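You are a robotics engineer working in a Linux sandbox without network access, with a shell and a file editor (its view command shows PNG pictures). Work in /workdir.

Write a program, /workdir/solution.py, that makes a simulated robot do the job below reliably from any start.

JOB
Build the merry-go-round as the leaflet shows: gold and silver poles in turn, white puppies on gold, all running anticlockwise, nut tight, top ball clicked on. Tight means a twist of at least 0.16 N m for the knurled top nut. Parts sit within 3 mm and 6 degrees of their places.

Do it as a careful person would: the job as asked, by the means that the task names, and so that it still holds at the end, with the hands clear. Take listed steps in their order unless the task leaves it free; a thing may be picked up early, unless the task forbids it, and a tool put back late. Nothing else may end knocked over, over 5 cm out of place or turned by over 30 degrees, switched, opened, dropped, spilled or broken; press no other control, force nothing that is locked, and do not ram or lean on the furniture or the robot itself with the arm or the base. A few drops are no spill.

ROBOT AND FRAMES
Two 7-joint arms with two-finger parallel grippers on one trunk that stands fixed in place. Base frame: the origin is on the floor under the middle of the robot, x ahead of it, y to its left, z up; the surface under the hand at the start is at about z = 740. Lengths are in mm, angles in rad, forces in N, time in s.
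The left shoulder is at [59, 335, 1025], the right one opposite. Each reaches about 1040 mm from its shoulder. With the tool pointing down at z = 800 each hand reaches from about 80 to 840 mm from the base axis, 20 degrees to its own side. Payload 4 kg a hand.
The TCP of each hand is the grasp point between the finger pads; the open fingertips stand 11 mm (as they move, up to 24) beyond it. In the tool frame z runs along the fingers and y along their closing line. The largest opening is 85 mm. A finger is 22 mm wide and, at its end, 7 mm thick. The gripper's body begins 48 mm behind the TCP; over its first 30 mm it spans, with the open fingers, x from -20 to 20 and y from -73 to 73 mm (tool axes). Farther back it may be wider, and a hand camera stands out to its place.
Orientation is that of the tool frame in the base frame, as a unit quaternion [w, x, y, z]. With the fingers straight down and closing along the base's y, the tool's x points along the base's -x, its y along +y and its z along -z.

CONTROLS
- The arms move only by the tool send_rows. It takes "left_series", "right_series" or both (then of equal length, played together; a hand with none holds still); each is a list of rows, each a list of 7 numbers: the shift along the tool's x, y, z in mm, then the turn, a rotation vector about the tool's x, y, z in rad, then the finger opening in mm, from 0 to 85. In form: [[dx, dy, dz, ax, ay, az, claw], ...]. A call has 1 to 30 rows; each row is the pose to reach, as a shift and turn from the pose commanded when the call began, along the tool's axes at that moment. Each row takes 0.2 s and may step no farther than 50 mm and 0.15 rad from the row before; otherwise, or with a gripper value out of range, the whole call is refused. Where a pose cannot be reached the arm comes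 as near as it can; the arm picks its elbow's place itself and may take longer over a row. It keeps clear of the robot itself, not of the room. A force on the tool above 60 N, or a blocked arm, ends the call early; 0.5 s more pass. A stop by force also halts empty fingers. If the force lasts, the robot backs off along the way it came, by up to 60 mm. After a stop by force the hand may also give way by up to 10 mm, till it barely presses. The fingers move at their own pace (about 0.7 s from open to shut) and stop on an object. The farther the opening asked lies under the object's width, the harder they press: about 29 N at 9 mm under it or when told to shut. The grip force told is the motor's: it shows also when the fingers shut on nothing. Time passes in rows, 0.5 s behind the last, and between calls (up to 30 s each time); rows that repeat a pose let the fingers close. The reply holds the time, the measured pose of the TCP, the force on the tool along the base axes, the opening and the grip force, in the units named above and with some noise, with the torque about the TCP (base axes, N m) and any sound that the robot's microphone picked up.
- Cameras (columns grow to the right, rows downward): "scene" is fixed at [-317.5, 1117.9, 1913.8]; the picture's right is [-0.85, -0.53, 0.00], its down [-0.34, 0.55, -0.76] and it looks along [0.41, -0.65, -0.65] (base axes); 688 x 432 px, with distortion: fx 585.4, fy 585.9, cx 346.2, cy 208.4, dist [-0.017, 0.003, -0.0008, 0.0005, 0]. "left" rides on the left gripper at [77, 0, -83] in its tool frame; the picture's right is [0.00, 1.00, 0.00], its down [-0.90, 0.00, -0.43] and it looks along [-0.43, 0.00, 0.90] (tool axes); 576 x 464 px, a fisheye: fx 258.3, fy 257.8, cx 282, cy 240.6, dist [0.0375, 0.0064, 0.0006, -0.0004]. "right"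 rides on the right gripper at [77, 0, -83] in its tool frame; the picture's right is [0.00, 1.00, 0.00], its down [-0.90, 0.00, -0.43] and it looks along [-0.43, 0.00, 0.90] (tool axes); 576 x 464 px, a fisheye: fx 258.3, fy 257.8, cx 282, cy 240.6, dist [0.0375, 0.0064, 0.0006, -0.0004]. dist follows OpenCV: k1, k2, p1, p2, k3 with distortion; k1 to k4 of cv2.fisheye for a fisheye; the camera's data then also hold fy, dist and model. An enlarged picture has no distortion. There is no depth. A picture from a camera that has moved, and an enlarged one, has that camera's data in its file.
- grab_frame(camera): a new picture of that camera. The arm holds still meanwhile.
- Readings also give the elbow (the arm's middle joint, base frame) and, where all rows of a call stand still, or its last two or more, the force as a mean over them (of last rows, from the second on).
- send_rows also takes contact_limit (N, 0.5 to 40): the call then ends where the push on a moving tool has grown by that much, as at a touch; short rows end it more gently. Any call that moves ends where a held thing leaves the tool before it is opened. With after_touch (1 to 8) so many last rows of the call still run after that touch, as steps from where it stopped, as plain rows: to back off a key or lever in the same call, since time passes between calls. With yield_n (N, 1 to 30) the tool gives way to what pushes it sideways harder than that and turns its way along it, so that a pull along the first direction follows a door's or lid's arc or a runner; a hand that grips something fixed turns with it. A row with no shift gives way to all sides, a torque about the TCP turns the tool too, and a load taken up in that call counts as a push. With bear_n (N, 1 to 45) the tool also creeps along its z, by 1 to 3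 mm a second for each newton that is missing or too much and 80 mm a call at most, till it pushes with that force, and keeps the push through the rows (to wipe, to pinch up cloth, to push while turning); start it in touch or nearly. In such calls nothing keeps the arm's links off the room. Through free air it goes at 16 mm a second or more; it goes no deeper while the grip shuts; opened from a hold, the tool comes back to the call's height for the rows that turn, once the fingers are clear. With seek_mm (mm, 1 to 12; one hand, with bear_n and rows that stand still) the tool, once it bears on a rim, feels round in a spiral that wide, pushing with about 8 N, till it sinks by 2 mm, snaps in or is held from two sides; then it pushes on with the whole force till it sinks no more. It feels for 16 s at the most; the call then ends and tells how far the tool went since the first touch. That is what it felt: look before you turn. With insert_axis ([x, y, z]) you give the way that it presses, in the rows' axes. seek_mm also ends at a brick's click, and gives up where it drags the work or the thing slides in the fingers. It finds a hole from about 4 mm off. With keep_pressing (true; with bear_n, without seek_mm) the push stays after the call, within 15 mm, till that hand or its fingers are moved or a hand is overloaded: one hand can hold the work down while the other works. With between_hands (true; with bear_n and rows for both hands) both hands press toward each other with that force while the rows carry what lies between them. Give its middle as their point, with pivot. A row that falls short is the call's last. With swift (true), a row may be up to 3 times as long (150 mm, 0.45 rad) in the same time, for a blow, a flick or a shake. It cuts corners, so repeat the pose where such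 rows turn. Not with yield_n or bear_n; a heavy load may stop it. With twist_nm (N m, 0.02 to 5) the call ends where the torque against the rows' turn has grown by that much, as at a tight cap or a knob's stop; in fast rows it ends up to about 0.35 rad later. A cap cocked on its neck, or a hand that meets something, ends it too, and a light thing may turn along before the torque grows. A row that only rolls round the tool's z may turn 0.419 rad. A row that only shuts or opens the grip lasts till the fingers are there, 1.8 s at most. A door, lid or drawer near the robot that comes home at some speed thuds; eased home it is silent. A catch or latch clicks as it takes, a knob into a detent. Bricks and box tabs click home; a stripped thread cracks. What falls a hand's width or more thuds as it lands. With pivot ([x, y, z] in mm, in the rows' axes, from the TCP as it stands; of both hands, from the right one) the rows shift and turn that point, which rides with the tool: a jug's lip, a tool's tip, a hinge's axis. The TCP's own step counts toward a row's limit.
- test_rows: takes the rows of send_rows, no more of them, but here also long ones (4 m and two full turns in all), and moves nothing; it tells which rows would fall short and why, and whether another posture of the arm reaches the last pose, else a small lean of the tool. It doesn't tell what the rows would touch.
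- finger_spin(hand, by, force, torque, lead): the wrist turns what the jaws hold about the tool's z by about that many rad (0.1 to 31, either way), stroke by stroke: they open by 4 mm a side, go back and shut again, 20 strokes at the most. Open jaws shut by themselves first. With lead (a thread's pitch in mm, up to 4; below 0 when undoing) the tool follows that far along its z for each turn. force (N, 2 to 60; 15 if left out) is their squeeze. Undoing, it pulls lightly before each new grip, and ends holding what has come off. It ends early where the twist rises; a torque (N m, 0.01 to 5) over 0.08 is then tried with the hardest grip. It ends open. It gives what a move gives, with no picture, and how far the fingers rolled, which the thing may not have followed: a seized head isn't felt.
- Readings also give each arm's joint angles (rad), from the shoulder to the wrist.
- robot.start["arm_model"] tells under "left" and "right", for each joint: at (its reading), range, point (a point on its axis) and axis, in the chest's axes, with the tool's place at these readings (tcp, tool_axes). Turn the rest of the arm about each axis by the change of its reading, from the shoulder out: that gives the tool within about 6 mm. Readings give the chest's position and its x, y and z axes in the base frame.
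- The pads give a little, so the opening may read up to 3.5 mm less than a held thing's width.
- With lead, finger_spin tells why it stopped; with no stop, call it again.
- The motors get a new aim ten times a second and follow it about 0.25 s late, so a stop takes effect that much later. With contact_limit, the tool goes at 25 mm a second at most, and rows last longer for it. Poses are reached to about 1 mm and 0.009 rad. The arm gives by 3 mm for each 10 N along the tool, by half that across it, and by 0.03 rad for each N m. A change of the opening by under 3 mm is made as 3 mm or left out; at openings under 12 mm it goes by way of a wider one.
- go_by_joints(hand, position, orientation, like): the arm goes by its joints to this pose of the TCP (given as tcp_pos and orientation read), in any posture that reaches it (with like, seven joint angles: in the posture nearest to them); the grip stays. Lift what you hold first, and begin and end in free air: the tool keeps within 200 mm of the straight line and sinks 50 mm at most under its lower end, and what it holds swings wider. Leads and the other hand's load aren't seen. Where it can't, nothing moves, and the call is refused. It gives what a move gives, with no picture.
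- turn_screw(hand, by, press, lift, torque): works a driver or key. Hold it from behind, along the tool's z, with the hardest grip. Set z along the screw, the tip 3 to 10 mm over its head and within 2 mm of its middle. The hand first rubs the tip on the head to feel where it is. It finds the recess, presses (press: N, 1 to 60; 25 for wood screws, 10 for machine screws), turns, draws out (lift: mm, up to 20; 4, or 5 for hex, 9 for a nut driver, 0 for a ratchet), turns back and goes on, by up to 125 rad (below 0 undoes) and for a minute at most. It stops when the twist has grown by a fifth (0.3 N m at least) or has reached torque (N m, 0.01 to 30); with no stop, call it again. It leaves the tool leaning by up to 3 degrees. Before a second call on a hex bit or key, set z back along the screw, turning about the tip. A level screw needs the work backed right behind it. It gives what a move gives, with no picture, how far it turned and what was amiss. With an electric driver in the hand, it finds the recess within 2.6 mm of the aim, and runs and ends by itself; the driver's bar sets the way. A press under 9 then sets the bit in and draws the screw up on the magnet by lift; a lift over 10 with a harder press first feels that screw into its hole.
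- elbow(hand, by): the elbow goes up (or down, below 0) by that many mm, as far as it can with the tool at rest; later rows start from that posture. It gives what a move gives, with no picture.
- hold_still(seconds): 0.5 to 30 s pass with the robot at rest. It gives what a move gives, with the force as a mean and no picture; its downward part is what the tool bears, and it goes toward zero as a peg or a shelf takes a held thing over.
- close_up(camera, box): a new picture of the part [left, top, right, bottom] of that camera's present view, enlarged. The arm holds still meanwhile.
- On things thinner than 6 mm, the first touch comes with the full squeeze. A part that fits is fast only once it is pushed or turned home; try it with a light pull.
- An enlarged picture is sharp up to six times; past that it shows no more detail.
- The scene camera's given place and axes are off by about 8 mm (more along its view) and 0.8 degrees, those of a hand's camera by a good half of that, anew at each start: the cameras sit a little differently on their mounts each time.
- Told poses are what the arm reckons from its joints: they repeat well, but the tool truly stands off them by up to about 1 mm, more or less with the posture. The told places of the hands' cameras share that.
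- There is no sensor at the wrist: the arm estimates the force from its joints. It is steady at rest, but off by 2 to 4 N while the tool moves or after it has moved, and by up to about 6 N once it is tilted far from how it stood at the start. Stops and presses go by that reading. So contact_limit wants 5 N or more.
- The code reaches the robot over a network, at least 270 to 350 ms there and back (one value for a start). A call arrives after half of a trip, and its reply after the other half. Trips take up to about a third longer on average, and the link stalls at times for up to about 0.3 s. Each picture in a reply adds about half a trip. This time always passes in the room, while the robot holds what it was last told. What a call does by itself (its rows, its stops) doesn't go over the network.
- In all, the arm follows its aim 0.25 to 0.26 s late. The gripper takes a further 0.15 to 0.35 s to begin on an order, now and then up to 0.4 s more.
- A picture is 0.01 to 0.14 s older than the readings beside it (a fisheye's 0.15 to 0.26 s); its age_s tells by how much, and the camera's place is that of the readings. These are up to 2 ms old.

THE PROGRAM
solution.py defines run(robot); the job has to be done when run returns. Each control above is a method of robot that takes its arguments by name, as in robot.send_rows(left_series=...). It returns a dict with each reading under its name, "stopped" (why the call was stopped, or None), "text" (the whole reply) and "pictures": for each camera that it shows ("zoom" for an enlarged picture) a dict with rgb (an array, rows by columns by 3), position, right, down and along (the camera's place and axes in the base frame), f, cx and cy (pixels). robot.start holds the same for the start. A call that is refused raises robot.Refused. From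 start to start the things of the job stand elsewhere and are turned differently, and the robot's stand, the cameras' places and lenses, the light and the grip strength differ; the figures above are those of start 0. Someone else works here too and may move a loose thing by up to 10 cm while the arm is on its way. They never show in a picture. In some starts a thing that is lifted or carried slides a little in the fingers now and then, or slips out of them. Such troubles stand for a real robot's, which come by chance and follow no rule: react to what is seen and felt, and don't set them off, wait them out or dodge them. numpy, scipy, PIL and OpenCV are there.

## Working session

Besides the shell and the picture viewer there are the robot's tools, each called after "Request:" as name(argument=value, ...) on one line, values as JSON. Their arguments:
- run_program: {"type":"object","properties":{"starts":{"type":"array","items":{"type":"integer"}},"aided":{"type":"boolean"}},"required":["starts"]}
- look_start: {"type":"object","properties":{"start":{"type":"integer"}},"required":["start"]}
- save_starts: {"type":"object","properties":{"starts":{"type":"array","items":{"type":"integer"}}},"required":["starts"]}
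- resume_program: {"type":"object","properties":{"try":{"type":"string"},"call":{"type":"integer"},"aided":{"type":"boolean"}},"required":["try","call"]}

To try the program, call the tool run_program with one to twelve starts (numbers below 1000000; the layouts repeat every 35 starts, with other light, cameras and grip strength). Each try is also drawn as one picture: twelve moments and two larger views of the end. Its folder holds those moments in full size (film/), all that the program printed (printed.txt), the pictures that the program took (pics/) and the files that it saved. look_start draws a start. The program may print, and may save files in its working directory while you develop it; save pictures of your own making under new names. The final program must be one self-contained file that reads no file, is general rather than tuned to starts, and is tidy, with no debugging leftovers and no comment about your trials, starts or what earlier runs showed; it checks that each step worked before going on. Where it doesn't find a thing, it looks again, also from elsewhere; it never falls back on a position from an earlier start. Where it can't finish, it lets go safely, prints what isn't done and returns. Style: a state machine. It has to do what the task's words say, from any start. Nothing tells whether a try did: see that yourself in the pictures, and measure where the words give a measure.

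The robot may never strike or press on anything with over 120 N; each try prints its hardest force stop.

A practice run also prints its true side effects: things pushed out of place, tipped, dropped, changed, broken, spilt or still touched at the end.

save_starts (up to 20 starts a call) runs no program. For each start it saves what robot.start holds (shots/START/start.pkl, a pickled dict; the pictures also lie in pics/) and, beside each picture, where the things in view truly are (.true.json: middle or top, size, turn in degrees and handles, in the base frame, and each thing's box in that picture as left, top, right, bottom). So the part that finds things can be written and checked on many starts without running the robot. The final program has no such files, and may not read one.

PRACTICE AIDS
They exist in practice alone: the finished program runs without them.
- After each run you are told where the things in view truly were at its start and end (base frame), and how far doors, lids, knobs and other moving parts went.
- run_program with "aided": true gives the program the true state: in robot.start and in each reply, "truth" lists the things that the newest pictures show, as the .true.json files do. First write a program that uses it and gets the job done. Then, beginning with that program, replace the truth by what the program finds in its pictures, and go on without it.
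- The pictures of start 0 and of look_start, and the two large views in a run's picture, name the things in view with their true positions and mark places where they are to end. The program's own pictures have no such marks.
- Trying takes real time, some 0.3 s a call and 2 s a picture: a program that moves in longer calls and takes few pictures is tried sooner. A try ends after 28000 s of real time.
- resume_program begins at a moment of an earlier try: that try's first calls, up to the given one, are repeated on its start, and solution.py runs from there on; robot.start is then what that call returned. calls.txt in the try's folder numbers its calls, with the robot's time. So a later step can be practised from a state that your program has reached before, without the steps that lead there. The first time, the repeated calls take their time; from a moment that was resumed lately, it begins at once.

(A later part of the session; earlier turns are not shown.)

```bash
cd /workdir/dev; sed -n 1,400p src/70_job.py
```

```text
# ---------------------------------------------------------------- the job

Step = namedtuple('Step', 'state part carrier seat entry grips', defaults=[0.0, None])
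PATIENCE, REWORKS, PITCH, HANG = 9, 5, 1.25, 25.0
FEELERS = [0 * X] + [radius * flat(angle) for radius, count in ((2.4, 6), (4.6, 12)) for angle in np.arange(count) * 2 * np.pi / count]
TWISTS = [(16, 0.25)] * 3 + [(4, 0.25)] + [(6, 0.19)] * 2
LOOKOUTS = [(np.pi, 0.35, [(520, 390), (520, 130), (270, 130), (270, 390)]),
            (2.2, 0.2, [(560, 270), (420, 520), (400, 270), (420, 0), (220, 260)]),
            (4.1, 0.2, [(540, 450), (540, 60), (330, -30), (330, 230), (260, 480)])]


class Job:
    """The state machine. Each state is a method that returns the next state.

    survey -> calibrate -> take_stock -> next_step, which starts one of these until it comes to finish:
        choose -> aim -> inspect -> grasp -> insert -> release -> check -> done   (to build a part in)
        review <-> straighten, then done                                          (before the canopy)
        screw -> check -> done                                                    (the nut)
        look_under, which may call for unscrew and take_off and a new review      (before the ball)
    The top ball goes from release to click, and then to check. A part that is hemmed in goes from choose to drag.
    A state that gets stuck leads to recover -> search, and in the end to give_up.
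    """

    def __init__(self, robot):
        self.robot, self.scene = robot, Scene()
        self.scene.hands = self.hands = [Hand(robot, side, self.scene) for side in ('left', 'right')]
        self.leaflet, self.pole_tray, self.puppy_tray, self.base, self.turntable, self.canopy = self.large = [
            Thing(kind) for kind in (LEAFLET, POLE_TRAY, PUPPY_TRAY, BASE, TURNTABLE, CANOPY)]
        ring, drum, spacer, ball, nut, bead = self.small = [Thing(kind) for kind in (RING, DRUM, SPACER, BALL, NUT, BEAD)]
        self.poles = [Thing(kind) for kind in (GOLD_POLE, SILVER_POLE) * 3]
        self.puppies = [Thing(kind) for kind in (WHITE_PUPPY, BROWN_PUPPY) * 3]
        self.scene.things = self.large + self.small + self.poles + self.puppies

        def on_rod(part, height, state=self.choose):
            return Step(state, part, self.base, pose(height * Z), ROD_TOP - height)

        poles = [Step(self.choose, pole, self.turntable, socket, 14) for pole, socket in zip(self.poles, SOCKETS)]
        puppies = [Step(self.choose, puppy, pole, pose((collar - 7) * Z, turn(Z, np.pi / 2)), POLE_TOP - collar)
                   for puppy, pole, collar in zip(self.puppies, self.poles, (46, 27) * 3)]
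        top = [on_rod(self.turntable, 33, self.review), on_rod(self.canopy, 128), on_rod(bead, 176), on_rod(nut, 201),
               on_rod(nut, 192.5, self.screw), on_rod(self.turntable, 33, self.look_under)]
        self.steps = [on_rod(ring, 24), on_rod(self.turntable, 33), on_rod(drum, 60), on_rod(spacer, 104),
                      *poles, *puppies[::2], *puppies[1::2], *top, on_rod(ball, 205)]
        self.rework = [on_rod(nut, 201, self.unscrew), *[step._replace(state=self.take_off) for step in top[3:0:-1]], *top]
        self.hand, self.uncalibrated, self.views, self.crooked = self.hands[0], list(self.hands), [], []
        self.pick = self.place = self.origin = self.leaning = self.inspected = None
        self.setbacks = self.passes = self.rounds = self.reworks = 0

    @property
    def step(self):
        return self.steps[0]

    @property
    def part(self):
        return self.step.part

    @property
    def seat(self):
        return self.step.carrier.T @ self.step.seat if self.step.carrier else self.step.seat

    @property
    def face(self):
        """The topmost wide part of the merry-go-round."""
        return [thing for thing in (self.base, self.turntable, self.canopy) if thing.rides_on(self.base)][-1]

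    @property
    def demand(self):
        """The quality that a fit must have; it is eased as long as a step keeps failing."""
        return max(FAIR, GOOD - 0.04 * self.setbacks)

    def run(self):
        state = self.survey
        while state:
            state = self.enter(state)

    def enter(self, state):
        try:
            return state()
        except (Stuck, self.robot.Refused) as trouble:
            print(f'{state.__name__}: {trouble}')
            if state in (self.give_up, self.finish):
                return None
            self.setbacks += 1
            return self.recover if self.setbacks < PATIENCE + 2 else self.give_up

    # -- helpers

    def park(self, hand):
        """Takes a hand to its own side; with a load it stays low."""
        if hand.arm.side * hand.T[1, 3] < 380 or (hand.T[2, 3] < 980 and not hand.load):
            places, R = ([(450, 460, z) for z in range(850, 1050, 30)], hand.T[:3, :3]) if hand.load else ([WAITING], tool_axes(0))
            for x, y, z in places:
                poses = [pose([x, hand.arm.side * y, z], turn(Z, yaw) @ R) for yaw in np.arange(24) * np.pi / 12]
                postures = [hand.arm.posture([T], hand.angles) for T in poses]
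                best = poses[np.argmin([np.abs(angles - hand.angles).max() + 0.3 * effort for angles, effort in postures])]
                if hand.room(best) > SWING_ROOM:
                    break
            hand.travel(best)

    def nearest_hand(self, thing):
        return max(self.hands, key=lambda hand: hand.arm.side * thing.T[1, 3])

    def use(self, hand):
        """Makes this the working hand, with the other one out of its way."""
        self.park(self.hands[hand is self.hands[0]])
        self.hand = hand

    def look_round(self):
        """Pictures of the table from high above, taken by the empty hands, each time from other places."""
        yaw, tilt, places = LOOKOUTS[self.rounds % len(LOOKOUTS)]
        self.rounds, self.views = self.rounds + 1, []
        free = [hand for hand in self.hands if not hand.load]
        for hand in free:
            self.use(hand)
            for x, y in places + [(480, -90), (300, -110)] * (len(free) == 1):
                T = pose([x, hand.arm.side * y, 1085], tool_axes(yaw, tilt))
                if hand.arm.posture([T])[1] < MARGINAL and hand.room(T) > SWING_ROOM:
                    with contextlib.suppress(Stuck):
                        hand.travel(T)
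                    self.views.append(hand.survey())

    def two_views(self, shape, T, focus, radius, tool, but, tilts=(0, -0.4)):
        """Close pictures from two sides, taken with the tool turned as it will work if that can be."""
        hand = self.hand
        yaw = heading(tool[:3, 1]) - np.pi / 2
        swings = np.roll([0, 0.8, -0.8, 1.6, -1.6, 2.4, -2.4, np.pi], -(self.setbacks // 2))
        turned = [turn(Z, swing) @ tool[:3, :3] for swing in swings if hand.load]
        for R in [tool[:3, :3]] * (self.setbacks < 2) + turned + [tool_axes(yaw + swing, tilt) for swing in swings for tilt in tilts]:
            poses = plan_views(hand, shape, T, focus, radius, R, but)
            if poses:
                views = []
                for at in poses:
                    hand.travel(at, [tool] if hand.arm.posture([at, tool])[1] < MARGINAL else [])
                    views.append(hand.look(carry(T, focus), radius))
                return views
        raise Unseen('there is no clear view')

    def views_of(self, part, tool):
        """Close pictures of a part, wider ones if it was missed; if it seems to be hidden, of its place all the same."""
        sight = part.shape, part.T, part.shape.middle, part.shape.radius + (35 if part.misses else 10), tool
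        with contextlib.suppress(Unseen):
            return self.two_views(*sight, [part])
        return self.two_views(*sight, self.scene.things)

    @staticmethod
    def missed(thing):
        thing.misses.append(thing.middle)
        return Stuck(f'the {thing.kind.name} is not where it was')

    # -- getting to know the table

    def survey(self):
        for hand in self.hands:
            hand.glide(raised(hand.T, 1085), settle=0)
        self.look_round()
        self.scene.table = table_outline(self.views)
        for thing in self.large:
            level = TABLE if thing in self.large[:4] else None
            side = {self.pole_tray: -1, self.puppy_tray: 1}.get(thing, 0)
            found = [T for likeness, T in sightings(self.views, thing, self.scene, [thing], level) if likeness > 0.1 and side * T[1, 3] >= 0]
            if found:
                thing.put(found[0])
        for thing in self.large:
            if thing.T is None:
                raise Stuck(f'the {thing.kind.name} is not to be seen')
        return self.calibrate

    def calibrate(self):
        """Finds how a camera truly sits on its hand, from pictures of the base from all round."""
        hand, base = self.uncalibrated[-1], self.base
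        self.use(hand)
        point, poses = base.middle, []
        sights = itertools.cycle([(0.3, 300, -0.35, -0.1), (-0.25, 330, 0.35, -0.5), (0.0, 390, 0, 0.1), (0.45, 310, 0.3, 0.0)])
        for yaw in np.arange(8) * np.pi / 4 + 0.3 * self.setbacks:
            for tilt, *sight in itertools.islice(sights, 4):
                T = viewpoint(point, tool_axes(yaw, tilt), *sight)
                angles, effort = hand.arm.posture([T])
                if effort < 2.5 and T[2, 3] > 900 and hand.room(T) > 29:
                    poses.append((angles[6], T))
                    break
        views = []
        for _, T in sorted(poses, key=lambda entry: entry[0]):
            hand.travel(T)
            views.append(hand.look(point, base.shape.radius + 16))
        T, quality = calibrate(views, base.shape, pose([*point[:2], TABLE]), self.scene.solids([base]))
        if quality < self.demand - 0.05:
            hand.lens = LENS
            raise Stuck(f'the {hand.side} camera could not be calibrated')
        base.put(T)
        self.uncalibrated.pop()
        return self.calibrate if self.uncalibrated else self.take_stock

    def take_stock(self):
        for thing in self.large:
            near = best_views(self.views, thing.middle, 5)
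            thing.put(fit(near, thing.shape, thing.T, [5, 5, 2, 0.002, 0.002, 0.05], self.scene.solids([thing]), 8).T)
        for tray, holders, parts in ((self.pole_tray, POLE_HOLDERS, self.poles), (self.puppy_tray, CRADLES, self.puppies)):
            for part, holder in zip(parts, holders):
                part.put(tray.T @ holder, tray)
        self.sort_by_colour()
        find(self.views, self.small, self.scene)
        self.setbacks = 0
        return self.next_step

    def sort_by_colour(self):
        """Tells gold from silver and white from brown among the parts that wait on their trays."""
        for tray, parts in ((self.pole_tray, self.poles), (self.puppy_tray, self.puppies)):
            waiting = [part for part in parts[::2] + parts[1::2] if part.carrier is tray]
            seen = [(best_views(self.views, part.middle, 3), part.T) for part in waiting]
            if all(views for views, _ in seen):
                seen.sort(key=lambda entry: -scan(entry[0], parts[0].shape, [entry[1]], 3, 1, self.scene.solids(parts))[0])
                for part, (_, T) in zip(waiting, seen):
                    part.shift_to(T)

    # -- building a part in

    def next_step(self):
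        if self.steps and not self.step.carrier:
            self.steps.pop(0)
        return self.step.state if self.steps else self.finish

    def plan(self, hands, step):
        def placing(hand, style, grip):
            seat = step.carrier.T @ step.seat if step.carrier else step.seat
            place = plan_place(hand, step.part, style.width, grip, seat, step.entry)
            return place.cost if place else np.inf
        return plan_pick(hands, step.part, step.grips or step.part.grips, placing)

    def asides(self, part, rests):
        """Steps that set a part down at free places of the table in some of these rest poses."""
        for place in itertools.islice(self.scene.spare_places(part), 6):
            for k in (thin_out(len(rests), 6)[:5] + self.passes) % len(rests):
                yield Step(self.choose, part, None, shifted(rests[k], place - [*carry(rests[k], part.shape.middle)[:2], 0]))

    def feasible(self, steps, grips=None):
        return next((step for step in (step._replace(grips=grips) for step in steps) if self.plan(self.hands, step)), None)

    def relay(self, grips):
        """A step that sets the part down with one of these grips, best so that it can go to its seat from there; or None."""
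        part = self.part
        if not plan_pick(self.hands, part, grips):
            return None
        for rests in part.kind.stances[::-1 if part in self.poles else 1]:
            helpful = []
            for aside in self.asides(part, rests):
                with part.supposed(aside.seat):
                    if onward := self.plan(self.hands, self.step):
                        helpful.append((onward.cost + 0.05 * len(helpful), aside))
            if aside := self.feasible((aside for _, aside in sorted(helpful, key=lambda entry: entry[0])), grips):
                return aside
        as_it_lies = [[shifted(spin @ standing(part.shape, part.T[:3, :3]), lift * Z) for spin in spins(12)] for lift in (0, 8)]
        half_righted = [rests for rests in part.kind.stances if part in self.puppies and rests[0][2, 2] > part.T[2, 2] + 0.5]
        return self.feasible((aside for rests in (*half_righted, part.like_rests, *as_it_lies) for aside in self.asides(part, rests)), grips)

    def making_room(self):
        """A step that takes away one of the neighbours that hem the part in, to its own seat if it may go first; or None."""
        part = self.part
        peers = self.poles if part in self.poles else [puppy for puppy in self.puppies if puppy.kind is part.kind]
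        near = [other for other in self.scene.things if other is not part and other.kind.grips and other.T is not None
                and not other.rides_on(self.base) and np.linalg.norm(other.middle - part.middle) < other.shape.radius + 90]
        near.sort(key=lambda other: (other in peers, -other.shape.radius, -np.linalg.norm(other.middle - part.middle)))
        for other in obstacles(self.hands, part, near)[::-1]:
            own = [step for step in self.steps if step.part is other and other in peers]
            rests = other.kind.stances[-1] if other in self.poles else other.like_rests
            if step := self.feasible(itertools.chain(own, self.asides(other, rests))):
                return step
        return None

    def choose(self):
        """Plans how the part gets to its seat: straight, or else by way of a free place on the table."""
        part = self.part
        if part.T is None:
            raise Stuck(f'the {part.kind.name} is not to be seen')
        self.passes += 1
        if self.passes > 2 * PATIENCE:
            return self.give_up
        sure = self.inspected is not None and np.allclose(self.inspected, part.middle)
        self.scene.slack = min(0.4 * (self.passes - 1 + sure), 0.8)
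        self.pick = self.plan(self.hands, self.step)
        first = not self.pick and (self.relay(part.grips) or (sure and (self.making_room() or self.relay(any_grips(self.scene, part)))))
        if first:
            self.steps = [first] + [step for step in self.steps if not first.carrier or step.part is not first.part]
            self.pick = self.plan(self.hands, first)
        if sure and not self.pick:
            return self.drag
        in_the_way = np.linalg.norm(self.part.middle - carry(self.seat, self.part.shape.middle)) < 20
        return self.aim if self.pick and not in_the_way else self.inspect

    def drag(self):
        """Draws a part that cannot be gripped into the open."""
        part, self.inspected = self.part, None
        plan = part.shape.radius < 60 and plan_drag(self.hands, part)
        if not plan:
            part.misses.append(part.middle)
            raise Stuck(f'the {part.kind.name} cannot be gripped')
        hand, tool, shift = plan
        self.use(hand)
        hand.claw = 0
        hand.travel(shifted(tool, 40 * Z), [tool, shifted(tool, shift)])
        self.descend(shifted(tool, 3 * Z))
        hand.draw(shift)
        part.put(shifted(part.T, (hand.T - tool)[:3, 3] * [1, 1, 0]))
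        hand.rise(40, 10)
        return self.next_step

    def aim(self):
        """Measures where the part is to go."""
        self.use(self.pick.hand)
        hand, step, carrier = self.hand, self.step, self.step.carrier
        grip = hand.grip if hand.load else self.pick.grip
        place = plan_place(hand, self.part, self.pick.style.width, grip, self.seat, step.entry)
        tool = shifted(place.seat @ inverse(grip), Z * (step.entry + HOVER)) if place else hand.T
        if carrier is self.base:
            self.measure_rod(self.two_views(ROD_TIP, carrier.T, (ROD_TOP - 10) * Z, 26, tool, [carrier]))
        elif carrier is self.turntable:
            self.measure_turntable(self.two_views(carrier.shape, carrier.T, step.seat[:3, 3] + 10 * Z, 35, tool, [carrier]))
        elif carrier:
            views = self.views_of(carrier, tool)
            self.measure_turntable(views)
            self.leaning, quality = self.on_turntable(views, carrier)
            if quality < self.demand:
                raise Stuck(f'the {carrier.kind.name} does not stand in its socket')
        return self.insert if hand.load else self.inspect

    def measure_rod(self, views):
        starts = [shifted(self.base.T, Z * (TABLE + off - self.base.T[2, 3])) for off in (0, -1.2, 1.2)]
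        T, quality = best_of(located(views, ROD_TIP, [start], 5, [2, 2, 0.3, 0.001, 0.001, 0.001], self.scene.solids([self.base])) for start in starts)
        if quality < self.demand - 0.1:
            raise self.missed(self.base)
        self.base.put(T)
        self.base.misses.clear()

    def measure_turntable(self, views):
        table = self.turntable
        T, quality = located(views, table.shape, [table.T @ skew for skew in skews(28, 2)], 2, [1.5, 1.5, 1.5, 0.01, 0.01, 0.05],
                             self.scene.solids([table]))
        if quality < self.demand - 0.1:
            raise self.missed(table)
        swing = angle_between(T[:3, 0], table.T[:3, 0])
        table.shift_to(T)
        if swing > 0.26:
            raise self.missed(table)
        table.misses.clear()

    def on_turntable(self, views, part, rise=2):
        """The fit of a built-in pole or puppy, which may lean and turn within the play of the socket."""
        pole = part if part in self.poles else part.carrier
        offset = inverse(pole.T) @ part.T
        starts = [T @ offset for T in leanings(pole.T)] + [part.T @ skew for skew in skews(12, 4) if part is not pole]
        return located(views, part.shape, starts, 0, [0.4, 0.4, rise, 0.04, 0.04, 0.003 if part is pole else 0.06],
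                       self.scene.solids([part]), pivot=carry(inverse(offset), 5 * Z))

    def inspect(self):
        """Measures where the part lies; this may also show a grip where none was found before."""
        part = self.part
        self.use(self.pick.hand if self.pick else self.nearest_hand(part))
        T, quality = measured(self.views_of(part, self.pick.tool if self.pick else pose(part.middle, tool_axes(0))), part, self.scene)
        if quality < self.demand:
            part.put(T if quality > FAIR else part.T, None if part.rides_on(self.base) else part.carrier)
            raise self.missed(part)
        part.shift_to(self.squared(T) if part in self.poles else T)
        part.misses.clear()
        self.inspected = part.middle
        if self.step.carrier and self.is_seated(T):
            return self.click if part.kind is BALL else self.done
        self.pick = self.pick and self.plan([self.hand], self.step)
        return self.grasp if self.pick else self.next_step

    def squared(self, T):
        """A pole's pose; in a holder of the tray it is turned as the holder is, so that the grip cannot wedge it there."""
        if all(np.linalg.norm((self.pole_tray.T @ holder - T)[:3, 3]) > 8 for holder in POLE_HOLDERS) or T[2, 2] < 0.98:
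            return T
        return T @ pose(R=turn(Z, wrap(heading(self.pole_tray.T[:3, 0]) - heading(T[:3, 0]), np.pi / 2)))

    def grasp(self):
        hand, part, (_, style, flip, _, tool, opening, _) = self.hand, self.part, self.pick
        hand.claw = opening
        hand.travel(shifted(tool, Z * approach_height(part)), [tool])
        view = hand.look(part.middle, min(part.shape.radius + 8, 70))
        if fit([view], part.shape, part.T, [0.3, 0.3, 0.3, 0.002, 0.002, 0.005], self.scene.solids([part]), 1.2).quality < self.demand - 0.05:
            raise Stuck(f'the {part.kind.name} does not lie as it was measured')
        part.fumbles.append(tool)
        self.descend(tool)
        hand.set_claw(0)
        if not -4.5 < hand.width - style.width < 2.5:
            raise Stuck(f'the fingers closed to {hand.width} mm on the {part.kind.name}')
        if self.setbacks < 2:
            part.fumbles.clear()
        error = inverse(hand.T) @ tool
        hand.grip = pose(error[:3, 3] * [1, 0, 1], turn(Y, rotvec(error[:3, :3])[1])) @ inverse(tool) @ part.T @ flip
        hand.load, hand.held_width = part, hand.width
        self.origin, self.scene.snapped = (part.T, part.carrier), False
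        part.put(None)
        hand.rise(40, 10)
        part.fumbles.clear()
        return self.insert

    def descend(self, tool):
        if self.hand.glide(shifted(tool, 4 * Z), 12, 0, contact_limit=8) or self.hand.glide(tool, 2, 2, contact_limit=8):
            raise Stuck('the fingers met something')
```

```bash
cd /workdir/dev; sed -n 400,760p src/70_job.py
```

```text
            raise Stuck('the fingers met something')

    def check_grip(self):
        """Measures how the part lies in the fingers; gives the picture that shows it, or None if it is not made out."""
        hand, part, style = self.hand, self.part, self.pick.style
        middle = part.shape.middle if part.shape.radius < 60 else style.point
        view = hand.look(carry(hand.T @ hand.grip, middle) - 6 * Z, min(part.shape.radius + 10, 60))
        view.screens = [(gripper(round(hand.width - 1.5)), view.tool)]
        T, quality = in_fingers(view, part.shape, hand.grip, style.point, self.scene.solids())
        if quality < self.demand - 0.2:
            return None
        hand.grip = inverse(view.tool) @ T
        view.screens = hand.bodies(view.tool)
        return view

    def tool_at(self, height):
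        """The tool pose that holds the part at this height over its seat."""
        return shifted(self.place.seat @ inverse(self.hand.grip), height * Z)

    def lower(self, goal, step, limit):
        """Lowers the tool to the goal, or till it is blocked; tells how far above the goal it is then."""
        hand = self.hand
        while True:
            before = hand.T[2, 3]
            if not hand.glide(goal, step, 2, contact_limit=limit) or before - hand.T[2, 3] < 1.5:
                return hand.T[2, 3] - goal[2, 3]

    def engage(self, aside):
        """Brings peg and hole together, which is expected so far beside the seat; where they butt, it feels round."""
        hand, entry = self.hand, self.step.entry
        depth = min(6, entry - 0.7)
        for offset in FEELERS[:19 if self.setbacks else 7]:
            hand.glide(shifted(self.tool_at(entry + 2.5), aside + offset), 3, 0)
            short = self.lower(shifted(self.tool_at(entry - depth), aside + offset), 1.5, 6)
            if short < 2.5:
                hand.grip = inverse(hand.T) @ shifted(hand.T @ hand.grip, -offset)
                if aside.any():
                    hand.glide(self.tool_at(entry - 7), 1)
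                return
            hand.glide(shifted(hand.T, 5 * Z), 3, 0)
            if short > depth + 2:
                break
        raise Stuck(f'the {self.part.kind.name} does not go on')

    def slide_home(self, height):
        """Lowers the part to this height over its seat; where it catches on the way, it is eased a little aside."""
        goal, step = self.tool_at(height), self.step
        for offset in FEELERS[1:8] if step.carrier else [0 * X]:
            short = self.lower(goal, 6 if step.carrier else 1.5, 9)
            if short < (15 + step.entry if not step.carrier else 7 if step.entry > 20 else 3.5):
                return
            self.hand.glide(shifted(goal, 0.4 * offset + min(short + 4, max(short, step.entry - 4)) * Z), 2, 0)
        raise Stuck(f'the {self.part.kind.name} sticks')

    def stands(self, view, carrier, target, T):
        """Whether the carrier is still where it was measured, by the close view or else by a wide one."""
        doubt, scene = [1, 1, 1, 0.005, 0.005, 0.01], self.scene
        quality = (fit([view], target, T, doubt, scene.solids([carrier])).quality
                   or fit([self.hand.survey()], self.face.shape, self.face.T, doubt, scene.solids([self.face])).quality)
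        return not 0 < quality < 0.35

    def insert(self):
        hand, (_, part, carrier, _, entry, _) = self.hand, self.step
        self.place = plan_place(hand, part, self.pick.style.width, hand.grip, self.seat, entry)
        if not self.place:
            return self.set_down
        aside = np.zeros(3)
        if carrier:
            target, T = ROD_TIP if carrier is self.base else carrier.shape, self.leaning if carrier in self.poles else carrier.T
            aside[:2] = (carry(T, POLE_TOP * Z) - carry(carrier.T, POLE_TOP * Z))[:2]
        hand.travel(shifted(self.tool_at(entry + HOVER), aside), [self.tool_at(0)])
        view = self.check_grip()
        if carrier and not view:
            print(f'insert: the {part.kind.name} does not lie in the fingers as it was taken')
            self.setbacks += 1
            return self.set_down
        if carrier and not self.stands(view, carrier, target, T):
            raise self.missed(carrier)
        if not hand.reaches([self.tool_at(entry), self.tool_at(0)]):
            raise Stuck('the arm cannot go down to the seat')
        if carrier:
            self.engage(aside)
        else:
            hand.glide(self.tool_at(4), 3, 0, contact_limit=8)
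        self.slide_home(1.8 if carrier and (carrier is not self.base or part.kind is BALL) else 0.3)
        return self.release

    def release(self):
        hand, step = self.hand, self.step
        hand.unload()
        hand.set_claw(self.place.opening)
        step.part.put(self.place.seat, step.carrier)
        hand.glide(shifted(hand.T, Z * max(step.entry + HOVER, 35)), 20)
        return self.next_step if not step.carrier else self.click if step.part.kind is BALL else self.check

    def is_seated(self, T):
        """Whether the part is in its seat when it has this pose."""
        kind, seat = self.part.kind, self.seat
        off = carry(T, kind.shape.middle) - carry(seat, kind.shape.middle)
        errors = [inverse(seat @ spin) @ T @ flip for spin in kind.seatings for flip in kind.flips]
        return (np.linalg.norm(off[:2]) < 7 and abs(off[2]) < 3.5
                and any(error[2, 2] > np.cos(0.14) and error[0, 0] > np.cos(0.3) for error in errors))

    def sits(self, views):
        """Whether the pictures show the part in its seat."""
        part = self.part
        if part.carrier is self.base:
            T, quality = located(views, part.shape, [part.T], 0, [0.6, 0.6, 5, 0.01, 0.01, 0.05], self.scene.solids([part]))
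        else:
            T, quality = self.on_turntable(views, part, 5)
        return quality > self.demand - 0.1 and self.is_seated(T)

    def check(self):
        hand, part = self.hand, self.part
        if not (self.sits([hand.look(part.middle, part.shape.radius + 8)]) or self.sits(self.views_of(part, hand.T))):
            if self.step.state == self.choose:
                part.put(part.T)
            raise Stuck(f'the {part.kind.name} is not in its place')
        return self.done

    def done(self):
        """Takes the part as built in. A pole gets its socket's axes, from which its puppy takes the way it runs."""
        part, seat = self.part, self.seat
        part.put(pose(seat[:3, 3], turn(Z, heading(part.T[:3, 0]))) if part is self.turntable else seat, self.step.carrier)
        return self.advance()

    def advance(self):
        self.steps.pop(0)
        self.setbacks = self.passes = 0
        return self.next_step

    # -- setting right and fastening what is built in

    def review(self):
        """Before the canopy covers them, looks for poles and puppies that stand askew within their play."""
        table, self.crooked = self.turntable, []
        self.passes += 1
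        self.use(self.nearest_hand(table))
        above = pose(table.middle + 100 * Z, tool_axes(np.pi + 1.2 * (self.passes - 1)))
        views = self.two_views(table.shape, table.T, 60 * Z, 95, above, self.scene.riders(self.base))
        self.measure_turntable(views)
        for part in self.poles + self.puppies:
            T, quality = self.on_turntable(views, part)
            if quality < self.demand - 0.1:
                T, quality = self.on_turntable(self.views_of(part, self.hand.T), part)
            if quality < self.demand - 0.1:
                raise Stuck(f'a {part.kind.name} is not seen in its place')
            if part in self.poles and angle_between(T[:3, 2], Z) > 0.03:
                self.crooked.append((part, T, POLE_TIP_GRIPS))
            elif part in self.puppies and twist(T, part.T) > 0.055:
                self.crooked.append((part, T, PUPPY_GRIPS))
        return self.straighten if self.crooked and self.passes <= 5 else self.advance()

    def straighten(self):
        """Takes a part as it stands, moves it to where it should stand and lets go."""
        part, T, grips = self.crooked.pop()
        pick = plan_pick(self.hands, part, grips)
        if pick:
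            self.use(pick.hand)
            hand, tool = self.hand, between(pick.tool, T @ inverse(part.T) @ pick.tool, 0.7)
            hand.claw = pick.opening
            hand.travel(shifted(tool, Z * approach_height(part)), [tool])
            self.descend(tool)
            hand.set_claw(0)
            hand.glide(pick.tool, 1)
            hand.set_claw(pick.opening)
            hand.rise(40, 15)
        return self.straighten if self.crooked else self.review

    def come_to(self, grips, shut=False):
        """Measures the part that sits on the top of the rod and brings the fingers to it."""
        part = self.part
        pick = plan_pick(self.hands, part, grips)
        if not pick:
            raise Stuck(f'the {part.kind.name} is out of reach')
        self.use(pick.hand)
        views = self.views_of(part, pick.tool)
        T, quality = best_of(located(views, part.shape, [shifted(part.T, -sunk * Z)], 4, [2, 2, 3, 0.01, 0.01, 0.001],
                                     self.scene.solids([part])) for sunk in (0, 4, 8))
        if quality < self.demand:
            raise self.missed(self.base)
        shift = carry(T, part.shape.middle) - part.middle
        self.base.put(shifted(self.base.T, shift * [1, 1, 0]))
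        self.base.misses.clear()
        part.shift_to(shifted(part.T, shift * Z))
        tool, self.hand.claw = shifted(pick.tool, shift), 0 if shut else pick.opening
        self.hand.travel(shifted(tool, 25 * Z), [tool])
        self.descend(tool)

    def screw(self):
        """Turns the nut till the twist rises well over what counts as tight."""
        self.come_to(NUT.grips[:1])
        hand = self.hand
        for by, torque in TWISTS:
            stopped = hand.read(self.robot.finger_spin(hand=hand.side, by=by, lead=PITCH, torque=torque))['stopped']
            if stopped:
                break
        hand.claw = hand.width
        hand.rise(35, 20)
        if 'torque asked' not in (stopped or ''):
            raise Stuck(f'the nut is not tight: {stopped}')
        self.part.put(self.seat, self.base)
        return self.check

    def is_askew(self, puppy):
        """Whether pictures from the side show a puppy under the canopy to be near the end of what is allowed."""
        pole, inward = puppy.carrier, heading(self.base.middle - puppy.middle)
        self.use(self.nearest_hand(puppy))
        try:
            views = self.two_views(puppy.shape, puppy.T, carry(inverse(puppy.T), pole.middle - 8 * Z), 52,
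                                   pose(puppy.middle, tool_axes(inward, -0.6)), [puppy], (-0.6, -0.4))
            self.measure_turntable(views)
        except Stuck as trouble:
            print(f'a {puppy.kind.name} could not be looked at again: {trouble}')
            return False
        T, quality = self.on_turntable(views, puppy)
        return quality > self.demand - 0.1 and (twist(T, puppy.T) > 0.09 or angle_between(T[:3, 2], Z) > 0.045)

    def look_under(self):
        """Work on the rod may jolt a pole or puppy askew; then the top comes off again to set that right."""
        if not any(self.is_askew(puppy) for puppy in sorted(self.puppies, key=lambda puppy: -self.hand.arm.side * puppy.middle[1])):
            return self.advance()
        self.reworks += 1
        if self.reworks > REWORKS:
            print('Not done: a puppy still stands askew')
        else:
            self.steps[1:1] = self.rework
        return self.advance()

    def unscrew(self):
        """Undoes the nut till it lies loose on the end of the rod."""
        self.come_to(NUT.grips[:1])
        hand = self.hand
        for _ in range(5):
            stopped = hand.read(self.robot.finger_spin(hand=hand.side, by=-16, lead=-PITCH, torque=0.6))['stopped']
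            if stopped:
                break
        hand.open_by(12)
        hand.rise(35, 20)
        self.part.put(self.seat, self.base)
        if stopped and 'come off' not in stopped and 'on nothing' not in stopped:
            raise Stuck(f'the nut does not come off: {stopped}')
        return self.check

    def take_off(self):
        """Sets a part that is on the rod aside."""
        if np.linalg.norm((self.part.middle - self.base.middle)[:2]) > 20:
            return self.advance()
        aside = self.feasible(self.asides(self.part, UPRIGHT))
        if not aside:
            raise Stuck(f'there is no room for the {self.part.kind.name}')
        self.steps.insert(0, aside)
        return self.choose

    def click(self):
        """Presses on the ball with the shut fingertips till it is heard to snap in."""
        self.part.put(self.seat, self.base)
        if not self.scene.snapped:
            self.come_to(PRESS_ON_BALL, shut=True)
            self.hand.press_home()
            self.hand.rise(50, 10)
        if not self.scene.snapped:
            raise Stuck('the ball does not click')
        self.part.put(self.seat, self.base)
        return self.check

    def finish(self):
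        for hand in self.hands:
            self.park(hand)

    # -- trouble

    def recover(self):
        hand, part = self.hand, self.part
        if not hand.load and hand.claw == 0:
            hand.open_by(8)
        if hand.room(hand.T) < SWING_ROOM:
            hand.rise(20, 10, SWING_ROOM + 2)
        if self.setbacks >= PATIENCE:
            return self.give_up
        if self.uncalibrated:
            return self.survey
        if hand.load:
            return self.aim if self.setbacks % 2 and not (self.base.misses or self.turntable.misses) else self.search
        if hand.lost:
            hand.lost = False
            for T, carrier in (self.origin, (self.seat, None)):
                if np.linalg.norm((part.middle - carry(T, part.shape.middle))[:2]) < 12:
                    part.put(T, carrier)
                    return self.next_step
            part.put(resting(part.shape, UPRIGHT, part.middle, self.scene.floors(part.middle, 0, [part]))[0])
            return self.search
        amiss = part.T is None or any(thing.misses for thing in self.scene.things)
        return self.search if amiss or self.setbacks % 2 == 0 else self.next_step

    def search(self):
        """Looks over the table for whatever is no longer where it was."""
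        scene = self.scene
        self.look_round()
        self.find_base()
        if self.face is self.turntable:
            self.count_sockets()
        loose = [thing for thing in scene.things if not thing.rides_on(self.base) and all(thing is not hand.load for hand in self.hands)]
        for thing in self.large:
            if thing in loose and (thing.misses or presence(self.views, thing, scene) < 0.25):
                find(self.views, [thing], scene, TABLE if thing in self.large[:3] else None)
        muddled = any(len(thing.misses) > 1 for thing in self.small)
        find(self.views, [thing for thing in loose if thing not in self.large and (
            thing.misses or (muddled and thing in self.small) or presence(self.views, thing, scene) < 0.25)], scene)
        self.sort_by_colour()
        return self.aim if self.pick and self.pick.hand.load else self.next_step

    def find_base(self):
        """Finds the base by the topmost wide part that it carries."""
        face = self.face
        base, before, carrier = self.base.T, face.T, face.carrier
        if self.base.misses or face.misses or presence(self.views, face, self.scene) < 0.25:
            find(self.views, [face], self.scene, before[2, 3])
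            after = face.T
            swing = wrap(heading(after[:3, 0]) - heading(before[:3, 0]), np.pi / 3) * (face is self.turntable)
            face.put(before, carrier)
            self.base.put(pose([*after[:2, 3], base[2, 3]], turn(Z, swing) @ base[:3, :3]))

    def count_sockets(self):
        """The turntable looks the same after a sixth of a turn; what stands on it tells which socket is which."""
        table = self.turntable
        riders, merits = [part for part in self.poles + self.puppies if part.rides_on(table)], []
        poses = [table.T @ spin for spin in spins(6)]
        for T in poses:
            with table.supposed(T):
                merits.append(sum(presence(self.views, part, self.scene) for part in riders))
        if max(merits) > 1.15 * merits[0] + 0.05:
            table.shift_to(poses[np.argmax(merits)])

    def set_down(self):
        """Puts a part that cannot be built in as it is held on a free place, from high enough in case it hangs low."""
        hand, part = self.hand, self.part
        held = hand.T @ hand.grip
        rest = max(part.kind.rests, key=lambda rest: rest[2, :3] @ held[2, :3] + 0.01 * np.trace(rest[:3, :3].T @ held[:3, :3]))
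        for aside in self.asides(part, [rest]):
            if plan_place(hand, part, self.pick.style.width, hand.grip, aside.seat, HANG):
                self.steps[:not self.step.carrier] = [aside._replace(entry=HANG)]
                return self.insert
        raise Stuck(f'there is no room for the {part.kind.name}')

    def give_up(self):
        print('Not done:', ', '.join(f'{step.part.kind.name} ({step.state.__name__})' for step in self.steps if step.carrier))
        for hand in self.hands:
            if hand.load:
                hand.glide(shifted(hand.T, Z * (TABLE - hand.T[2, 3])), 6, 0, contact_limit=7)
                hand.unload()
                hand.open_by(10)
                hand.rise(60, 15)
        return self.finish


def run(robot):
    Job(robot).run()
```

```bash
cd /workdir/dev; cat src/20_parts.py
```

```text
# ---------------------------------------------------------------- the things

TABLE, TRAY_HEIGHT, BORE, ROD_TOP, POLE_TOP = 740.0, 18.0, 4.45, 214.0, 96.0
UPRIGHT, GLOBE = [np.eye(4)], 19.5 * Z
BALL_APPROACHES = [(0, 0, 7, 0), (25, 0, 6, 0.2), (-25, 0, 6, 0.2), (45, 0, 4.5, 1), (-45, 0, 4.5, 1), (0, 6, 6, 2), (0, -6, 6, 2)]


def spins(count, period=2 * np.pi):
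    return [pose(R=turn(Z, angle)) for angle in np.arange(count) * period / count]


def skews(most, pace):
    """Turns about z to either side by up to so many degrees, the smallest first."""
    return [pose(R=turn(Z, np.radians(angle))) for angle in sorted(np.arange(-most, most + 1, pace), key=abs)]


def overturned(height):
    """A turn upside down about a level axis at this height."""
    return pose(2 * height * Z, turn(Y, np.pi))


def standing(shape, R):
    """The pose with this attitude in which the shape's lowest point is at height zero."""
    return pose(-(shape.skin[:, 0] @ R[2]).min() * Z, R)


def lying(height, rise=0.0, headings=spins(12, np.pi)):
    """Rest poses with the part's z axis level, or rising by an angle, and its origin at this height."""
    return [spin @ pose([0, 0, height], turn(Y, np.pi / 2 - rise)) for spin in headings]


Style = namedtuple('Style', 'width point grip cost')


def styles(width, point, across, depth, tilts, cost=0.0, facing=np.eye(3)):
    """Ways to hold a part by a point, the earlier tilts (in degrees) being preferred.

    The point lies `depth` behind the fingertips and `across` off the pads' middle. The fingers close
    along the y axis of `facing`. A style's grip is the part's pose in the tool frame.
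    """
    on_pad = [across, 0, fingertip(width) - depth]
    return [Style(width, np.array(point), pose(on_pad, tool_axes(0, np.radians(tilt)).T) @ inverse(pose(point, facing)), cost + 0.15 * rank)
            for rank, tilt in enumerate(tilts)]


def low_styles(width, point, overlap, tilts, cost, facing=np.eye(3), plumb=0):
    """Grips close over the table: the lowest corner of the pads reaches past the held point only by the overlap.

    `plumb` is the tilt at which the tool points straight down when the part lies on the table.
    """
    leans = np.radians(np.subtract(tilts, plumb))
    return [styles(width, point, overlap * np.sin(lean) - 11 * np.sign(lean), overlap * np.cos(lean), [tilt], cost + 0.15 * rank, facing)[0]
            for rank, (tilt, lean) in enumerate(zip(tilts, leans))]


def fallen_styles(width, point, overlap, cost=3, facing=np.eye(3)):
    """Grips for a part that lies on its side; the slanting ones let it be stood up."""
    tilts = np.array([45, 57, 70, 90, 110, 128])
    return [style for sign in (1, -1) for style in low_styles(width, point, overlap, sign * tilts, cost, facing, sign * 90)]


def puppy_styles(half_turn):
    """A puppy is held by its flanks; one that lies on a flank, from nose to tail or from a foot to what is above it."""
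    grips = styles(12, 18.5 * Z, 0, 6.5, (-20, 20, -25, 25, -16, 16, -35, 35, 0), 0, half_turn)
    for sign in (1, -1):
        grips += styles(12, 16 * Z, 0, 6.5, sign * np.array([45, 60, 90, 125, 140, 175]), 4, half_turn)
    for overlap, cost in ((4.5, 3), (2, 5)):
        grips += fallen_styles(53.7, [1.65, 0, 29.3], overlap, cost, turn(Z, np.pi / 2) @ half_turn)
        for roll in (np.pi / 2, -np.pi / 2):
            grips += low_styles(38.8, [18.5, 0, 19.6], overlap, (0, 25, -25), cost, turn(X, roll) @ half_turn)
            grips += low_styles(32.5, [-22, 0, 17.4], overlap, (0, 25, -25), cost + 2, turn(X, roll) @ half_turn)
    return grips


def ball_styles(T):
    """The top ball rests in any pose and is taken from any side: best by its globe alone, else over globe and neck."""
    grips = []
    for spin, (tilt, across, depth, cost) in itertools.product(spins(24), BALL_APPROACHES):
        facing = T[:3, :3].T @ spin[:3, :3]
        grip = styles(25, GLOBE, across, depth, (tilt,), 0, facing)[0].grip
        points = carry(grip, BALL.shape.skin[:, 0])
        span = points[(np.abs(points[:, 0]) < 12) & (points[:, 2] < fingertip(25) + 1), 1]
        width = np.ptp(span)
        grips.append(Style(width, GLOBE, shifted(grip, -(span.min() + width / 2) * Y), cost + 3 * abs(grip[1, 2]) + 4 * (width > 25.5)))
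    return grips


class Kind:
    """A kind of thing: its shape, the colour it is sought by, the poses it may rest in and how it is held.

    `sides` are the turns about its axis by which it may be gripped, `seatings` those in which it may
    be built in, and `flips` the turns upside down that leave it the same. `stances` are its rest poses,
    grouped by the side that is up; the high ones are not usual.
    For a thing on which others may come to lie, `deck` gives the height of its top at x and y.
    """

    def __init__(self, name, shape, colour, rests=UPRIGHT, grips=(), sides=spins(24), seatings=spins(24), flips=False, deck=None):
        self.name, self.shape, self.colour, self.rests, self.deck = name, shape, colour, rests, deck
        self.grips, self.sides, self.seatings = grips, sides, seatings
        self.stances = [list(alike) for _, alike in itertools.groupby(rests, lambda rest: rest[2].round(3).tolist())]
        self.usual_rests = [rest for rest in rests if carry(rest, shape.middle)[2] < 1.2 * shape.middle[2]]
        self.flips = [np.eye(4)] + [overturned(shape.middle[2])] * flips


def pole_shape(collar, colour):
    return square([(0, 0), (3, 0), (3, collar - 4), (5.5, collar - 4), (5.5, collar), (3, collar), (3, POLE_TOP - 4),
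                   (1.5, POLE_TOP), (0, POLE_TOP)], colour)


def puppy_shape(colour):
    outline = [(-26.2, 1), (-15.2, 2.5), (-9.7, 7), (9.8, 7), (16.3, 2.5), (25.8, 2.5), (17.6, 13), (19.8, 19), (21.8, 24.2),
               (26.3, 25), (28.3, 27), (28.5, 29.5), (27.3, 31.5), (24.8, 32.3), (23.3, 35.5), (20.3, 37.6), (17.3, 38.1),
               (14.3, 37.2), (12, 34.5), (11.3, 31), (11.1, 27), (8.3, 23.2), (3.3, 23.9), (-2.7, 23.9), (-8.7, 23),
               (-13.2, 21.5), (-16.7, 22.7), (-19.7, 25.5), (-21.3, 29.5), (-21.4, 33), (-23.1, 33.8), (-25.2, 30),
               (-24.7, 25), (-22.2, 20.5), (-19.4, 17.5), (-18.7, 13)]
    hole = square([(3.35, 20), (5, 20), (5, 23.8), (3.35, 23.8)]).only(lambda x, y, z: (np.maximum(abs(x), abs(y)) < 3.5) & (z > 23.5) | (z == 20))
    return prism(outline, 6, colour) + hole


def ball_shape():
    globe = [(round(12.6 * np.cos(a), 3), GLOBE[2] + 12.6 * np.sin(a)) for a in np.linspace(-0.883, np.pi / 2, 14)]
    return lathe([(0, 8), (4.2, 8), (4.2, 0), (8, 0), *globe], RED, 1.5)


def tray_deck(x, y):
    return np.where((abs(x) < BOARD.half[0]) & (abs(y) < BOARD.half[1]), TRAY_HEIGHT, -np.inf)


def round_deck(radii, heights):
    return lambda x, y: np.interp(np.hypot(x, y), radii, heights, right=-np.inf)


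def peg(x, y, height=8):
    return tube(0, 3.5, 0, height, spacing=4).at(pose([x, y, TRAY_HEIGHT]))


POLE_HOLDERS = [pose([-62, y, TRAY_HEIGHT]) for y in 95 - 38 * np.arange(6)]
CRADLES = [pose([x, y, TRAY_HEIGHT], turn(Z, -np.pi / 2)) for x in (-120, -68) for y in (-78, 0, 78)]
SOCKETS = [spin @ pose([64, 0, 6]) for spin in spins(6)]
SOCKET = square([(3.35, 0), (7, 0), (7, 14), (5.2, 14), (3.35, 11)], GOLD)
ROD = lathe([(0, 24), (4, 24), (4, ROD_TOP - 1), (3, ROD_TOP), (0, ROD_TOP)])
ROD_TIP = ROD.only(lambda x, y, z: z > ROD_TOP - 30)
BOARD = block(150, 118, 0, TRAY_HEIGHT, WOOD, 8)
SLANTS = (25, -25, 45, -45)
SKEWS = skews(20, 5)

LEAFLET = Kind('leaflet', prism([(0, 0), (146, 268), (165, 0)], 211, WHITE, 10).only(lambda x, y, z: x < 0.55 * z + 2), WHITE, SKEWS)
POLE_TRAY = Kind('pole tray', BOARD + joined(
    [block(7.5, 7.5, 0, 16, spacing=4).at(T) for T in POLE_HOLDERS] + [peg(-116, y) for y in (89, 32, -14, -56, -95)]
    + [peg(-11, -95), peg(56, 20, 20)]).plain(), WOOD, SKEWS, deck=tray_deck)
PUPPY_TRAY = Kind('puppy tray', BOARD + joined(
    [block(31, 9.5, 0, 5, spacing=4).at(T @ pose([1.3, 0, 0])) for T in CRADLES] + [peg(58, 0, 20)]).plain(), WOOD, SKEWS,
    deck=tray_deck)
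BASE = Kind('base', lathe([(0, 6), (92, 6), (92, 15.6), (85, 15.6), (85, 24), (0, 24)], RED, 4) + ROD, RED,
            deck=round_deck([85], [24]))
RING = Kind('bearing ring', tube(BORE, 18, 0, 9, WHITE), WHITE, UPRIGHT + lying(18), flips=True,
            grips=styles(36, 7 * Z, 6, 3, (-35, -39)) + low_styles(36, 5 * Z, 3.3, (0, 20, -20, 45, -45), 1)
            + fallen_styles(36, 4.5 * Z, 5, 6))
TURNTABLE = Kind('turntable', tube(BORE, 86, 0, 6, TEAL, 4) + tube(BORE, 15, 6, 27, WHITE, 2.5) + joined([SOCKET.at(T) for T in SOCKETS]),
                 TEAL, spins(8, np.pi / 3), styles(30, 17.5 * Z, 4, 6, (-36, -40)) + styles(30, 17 * Z, 0, 8, (0,), 1),
                 deck=round_deck([86], [6]))
DRUM = Kind('drum', tube(BORE, 23, 0, 44, TEAL + STRIPED, 2.5), TEAL + STRIPED, UPRIGHT + lying(23),
            styles(46, 23 * Z, 2, 10, (-38, -44, -50, -57, 75, 90, 45, 0)), flips=True)
SPACER = Kind('spacer', tube(BORE, 11, 0, 33, GOLD), GOLD, UPRIGHT + lying(11),
              styles(22, 20 * Z, 3, 7, (-36, -42)) + styles(22, 17 * Z, 0, 5, (-50, 75, 90, 45, 0), 0.5), flips=True)
POLE_GRIPS = (styles(6, 85 * Z, 0, 11, (0, 15, -15, 28, -28)) + fallen_styles(6, 64 * Z, 2.6)
              + fallen_styles(6, 88 * Z, 2.6, 6) + fallen_styles(6, 6 * Z, 2.6, 8))
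GOLD_POLE = Kind('gold pole', pole_shape(46, GOLD), GOLD, spins(4, np.pi / 2) + lying(8, -0.054, spins(48)), POLE_GRIPS, spins(4), spins(4))
SILVER_POLE = Kind('silver pole', pole_shape(27, PLAIN), WHITE, spins(4, np.pi / 2) + lying(6.5, -0.038, spins(48)), POLE_GRIPS, spins(4), spins(4))
POLES = GOLD_POLE, SILVER_POLE
POLE_LOOKALIKES = [spins(4, np.pi / 2), [pose(slide * Z) @ flip for slide in range(-42, 43, 3) for flip in (np.eye(4), overturned(POLE_TOP / 2))]]
ON_FLANKS, ON_ENDS = [turn(X, np.pi / 2), turn(X, -np.pi / 2)], [turn(Y, pitch) for pitch in (1.469, -1.605, -3.036)]
PUPPY_RESTS = spins(24) + [spin @ rest for rest in [standing(puppy_shape(PLAIN), R) for R in ON_FLANKS + ON_ENDS] for spin in spins(24)]
PUPPY_GRIPS = puppy_styles(np.eye(3)) + puppy_styles(turn(Z, np.pi))
WHITE_PUPPY = Kind('white puppy', puppy_shape(WHITE), WHITE, PUPPY_RESTS, PUPPY_GRIPS, spins(1), spins(1))
BROWN_PUPPY = Kind('brown puppy', puppy_shape(BROWN), BROWN, PUPPY_RESTS, PUPPY_GRIPS, spins(1), spins(1))
CANOPY = Kind('canopy', lathe([(BORE, 9), (84, 9), (84, 0), (88, 0), (88, 12), (14, 31), (14, 47.7), (BORE, 47.7)], GOLD, 3.5)
              .painted(RED + STRIPED, lambda x, y, z: (z > 12) & (np.hypot(x, y) > 14.5)), RED, deck=round_deck([14, 88], [31, 12]),
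              grips=styles(28, 40 * Z, 0, 7, (0,)) + styles(28, 41 * Z, 0, 5, (15, -15), 1) + low_styles(28, 41 * Z, 7, SLANTS[:2], 3))
BEAD = Kind('bead', lathe([(BORE, 0), (9, 0), (12, 3.5), (13.2, 8), (12, 12.5), (9, 16), (BORE, 16)], TEAL, 1.5), TEAL,
            UPRIGHT + lying(13.2), low_styles(26.4, 8 * Z, 5.8, (0,), 0) + low_styles(26.4, 8 * Z, 6, SLANTS, 3)
            + fallen_styles(26.4, 8 * Z, 5, 6), flips=True)
NUT = Kind('nut', lathe([(4.3, 0), (7, 0), (7, 4), (13.8, 4), (13.8, 11.4), (13.2, 12), (4.3, 12)], GOLD, 1.5), GOLD,
           UPRIGHT + lying(13.8) + [overturned(6)],
           low_styles(27.6, 8 * Z, 5, (0,), 0) + low_styles(27.6, 8 * Z, 5.5, SLANTS, 2) + fallen_styles(27.6, 8 * Z, 5, 6)
           + [style for sign in (1, -1) for style in low_styles(27.6, 8 * Z, 2, sign * np.array([120, 126]), 8, plumb=sign * 180)])
BALL = Kind('top ball', ball_shape(), RED, UPRIGHT + lying(8.2, 0.235, spins(18)) + lying(16.2, -0.21, spins(12)), ball_styles, spins(1))
NECK = BALL.shape.only(lambda x, y, z: z < 9.5)
POLE_TIP_GRIPS = styles(6, 90 * Z, 0, 5, (0, 15, -15))
PRESS_ON_BALL = [styles(0, 32 * Z, 0, -5, (0,), 0, spin[:3, :3])[0] for spin in spins(24)]


class Thing:
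    """One thing on the table. It may ride on another, its carrier.

    `misses` are places where it was sought in vain, and `fumbles` tool poses at which a grip on it failed.
    """

    def __init__(self, kind):
        self.kind, self.shape, self.carrier, self.offset = kind, kind.shape, None, None
        self.misses, self.fumbles = [], []

    @property
    def T(self):
        return self.carrier.T @ self.offset if self.carrier else self.offset

    @property
    def middle(self):
        return carry(self.T, self.shape.middle)

    @property
    def grips(self):
        return self.kind.grips(self.T) if callable(self.kind.grips) else self.kind.grips

    @property
    def like_rests(self):
        """The rest poses that have the same side up as the thing has now."""
        return max(self.kind.stances, key=lambda rests: rests[0][2, :3] @ self.T[2, :3])

    def rides_on(self, other):
        return self is other or (self.carrier is not None and self.carrier.rides_on(other))

    def put(self, T, carrier=None):
        self.carrier, self.offset = carrier, inverse(carrier.T) @ T if carrier else T

    def shift_to(self, T):
        self.put(T, self.carrier)

    @contextlib.contextmanager
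    def supposed(self, T):
        """Lets the thing be elsewhere while a plan is tried."""
        truth = self.carrier, self.offset
        self.put(T)
        yield
        self.carrier, self.offset = truth
```

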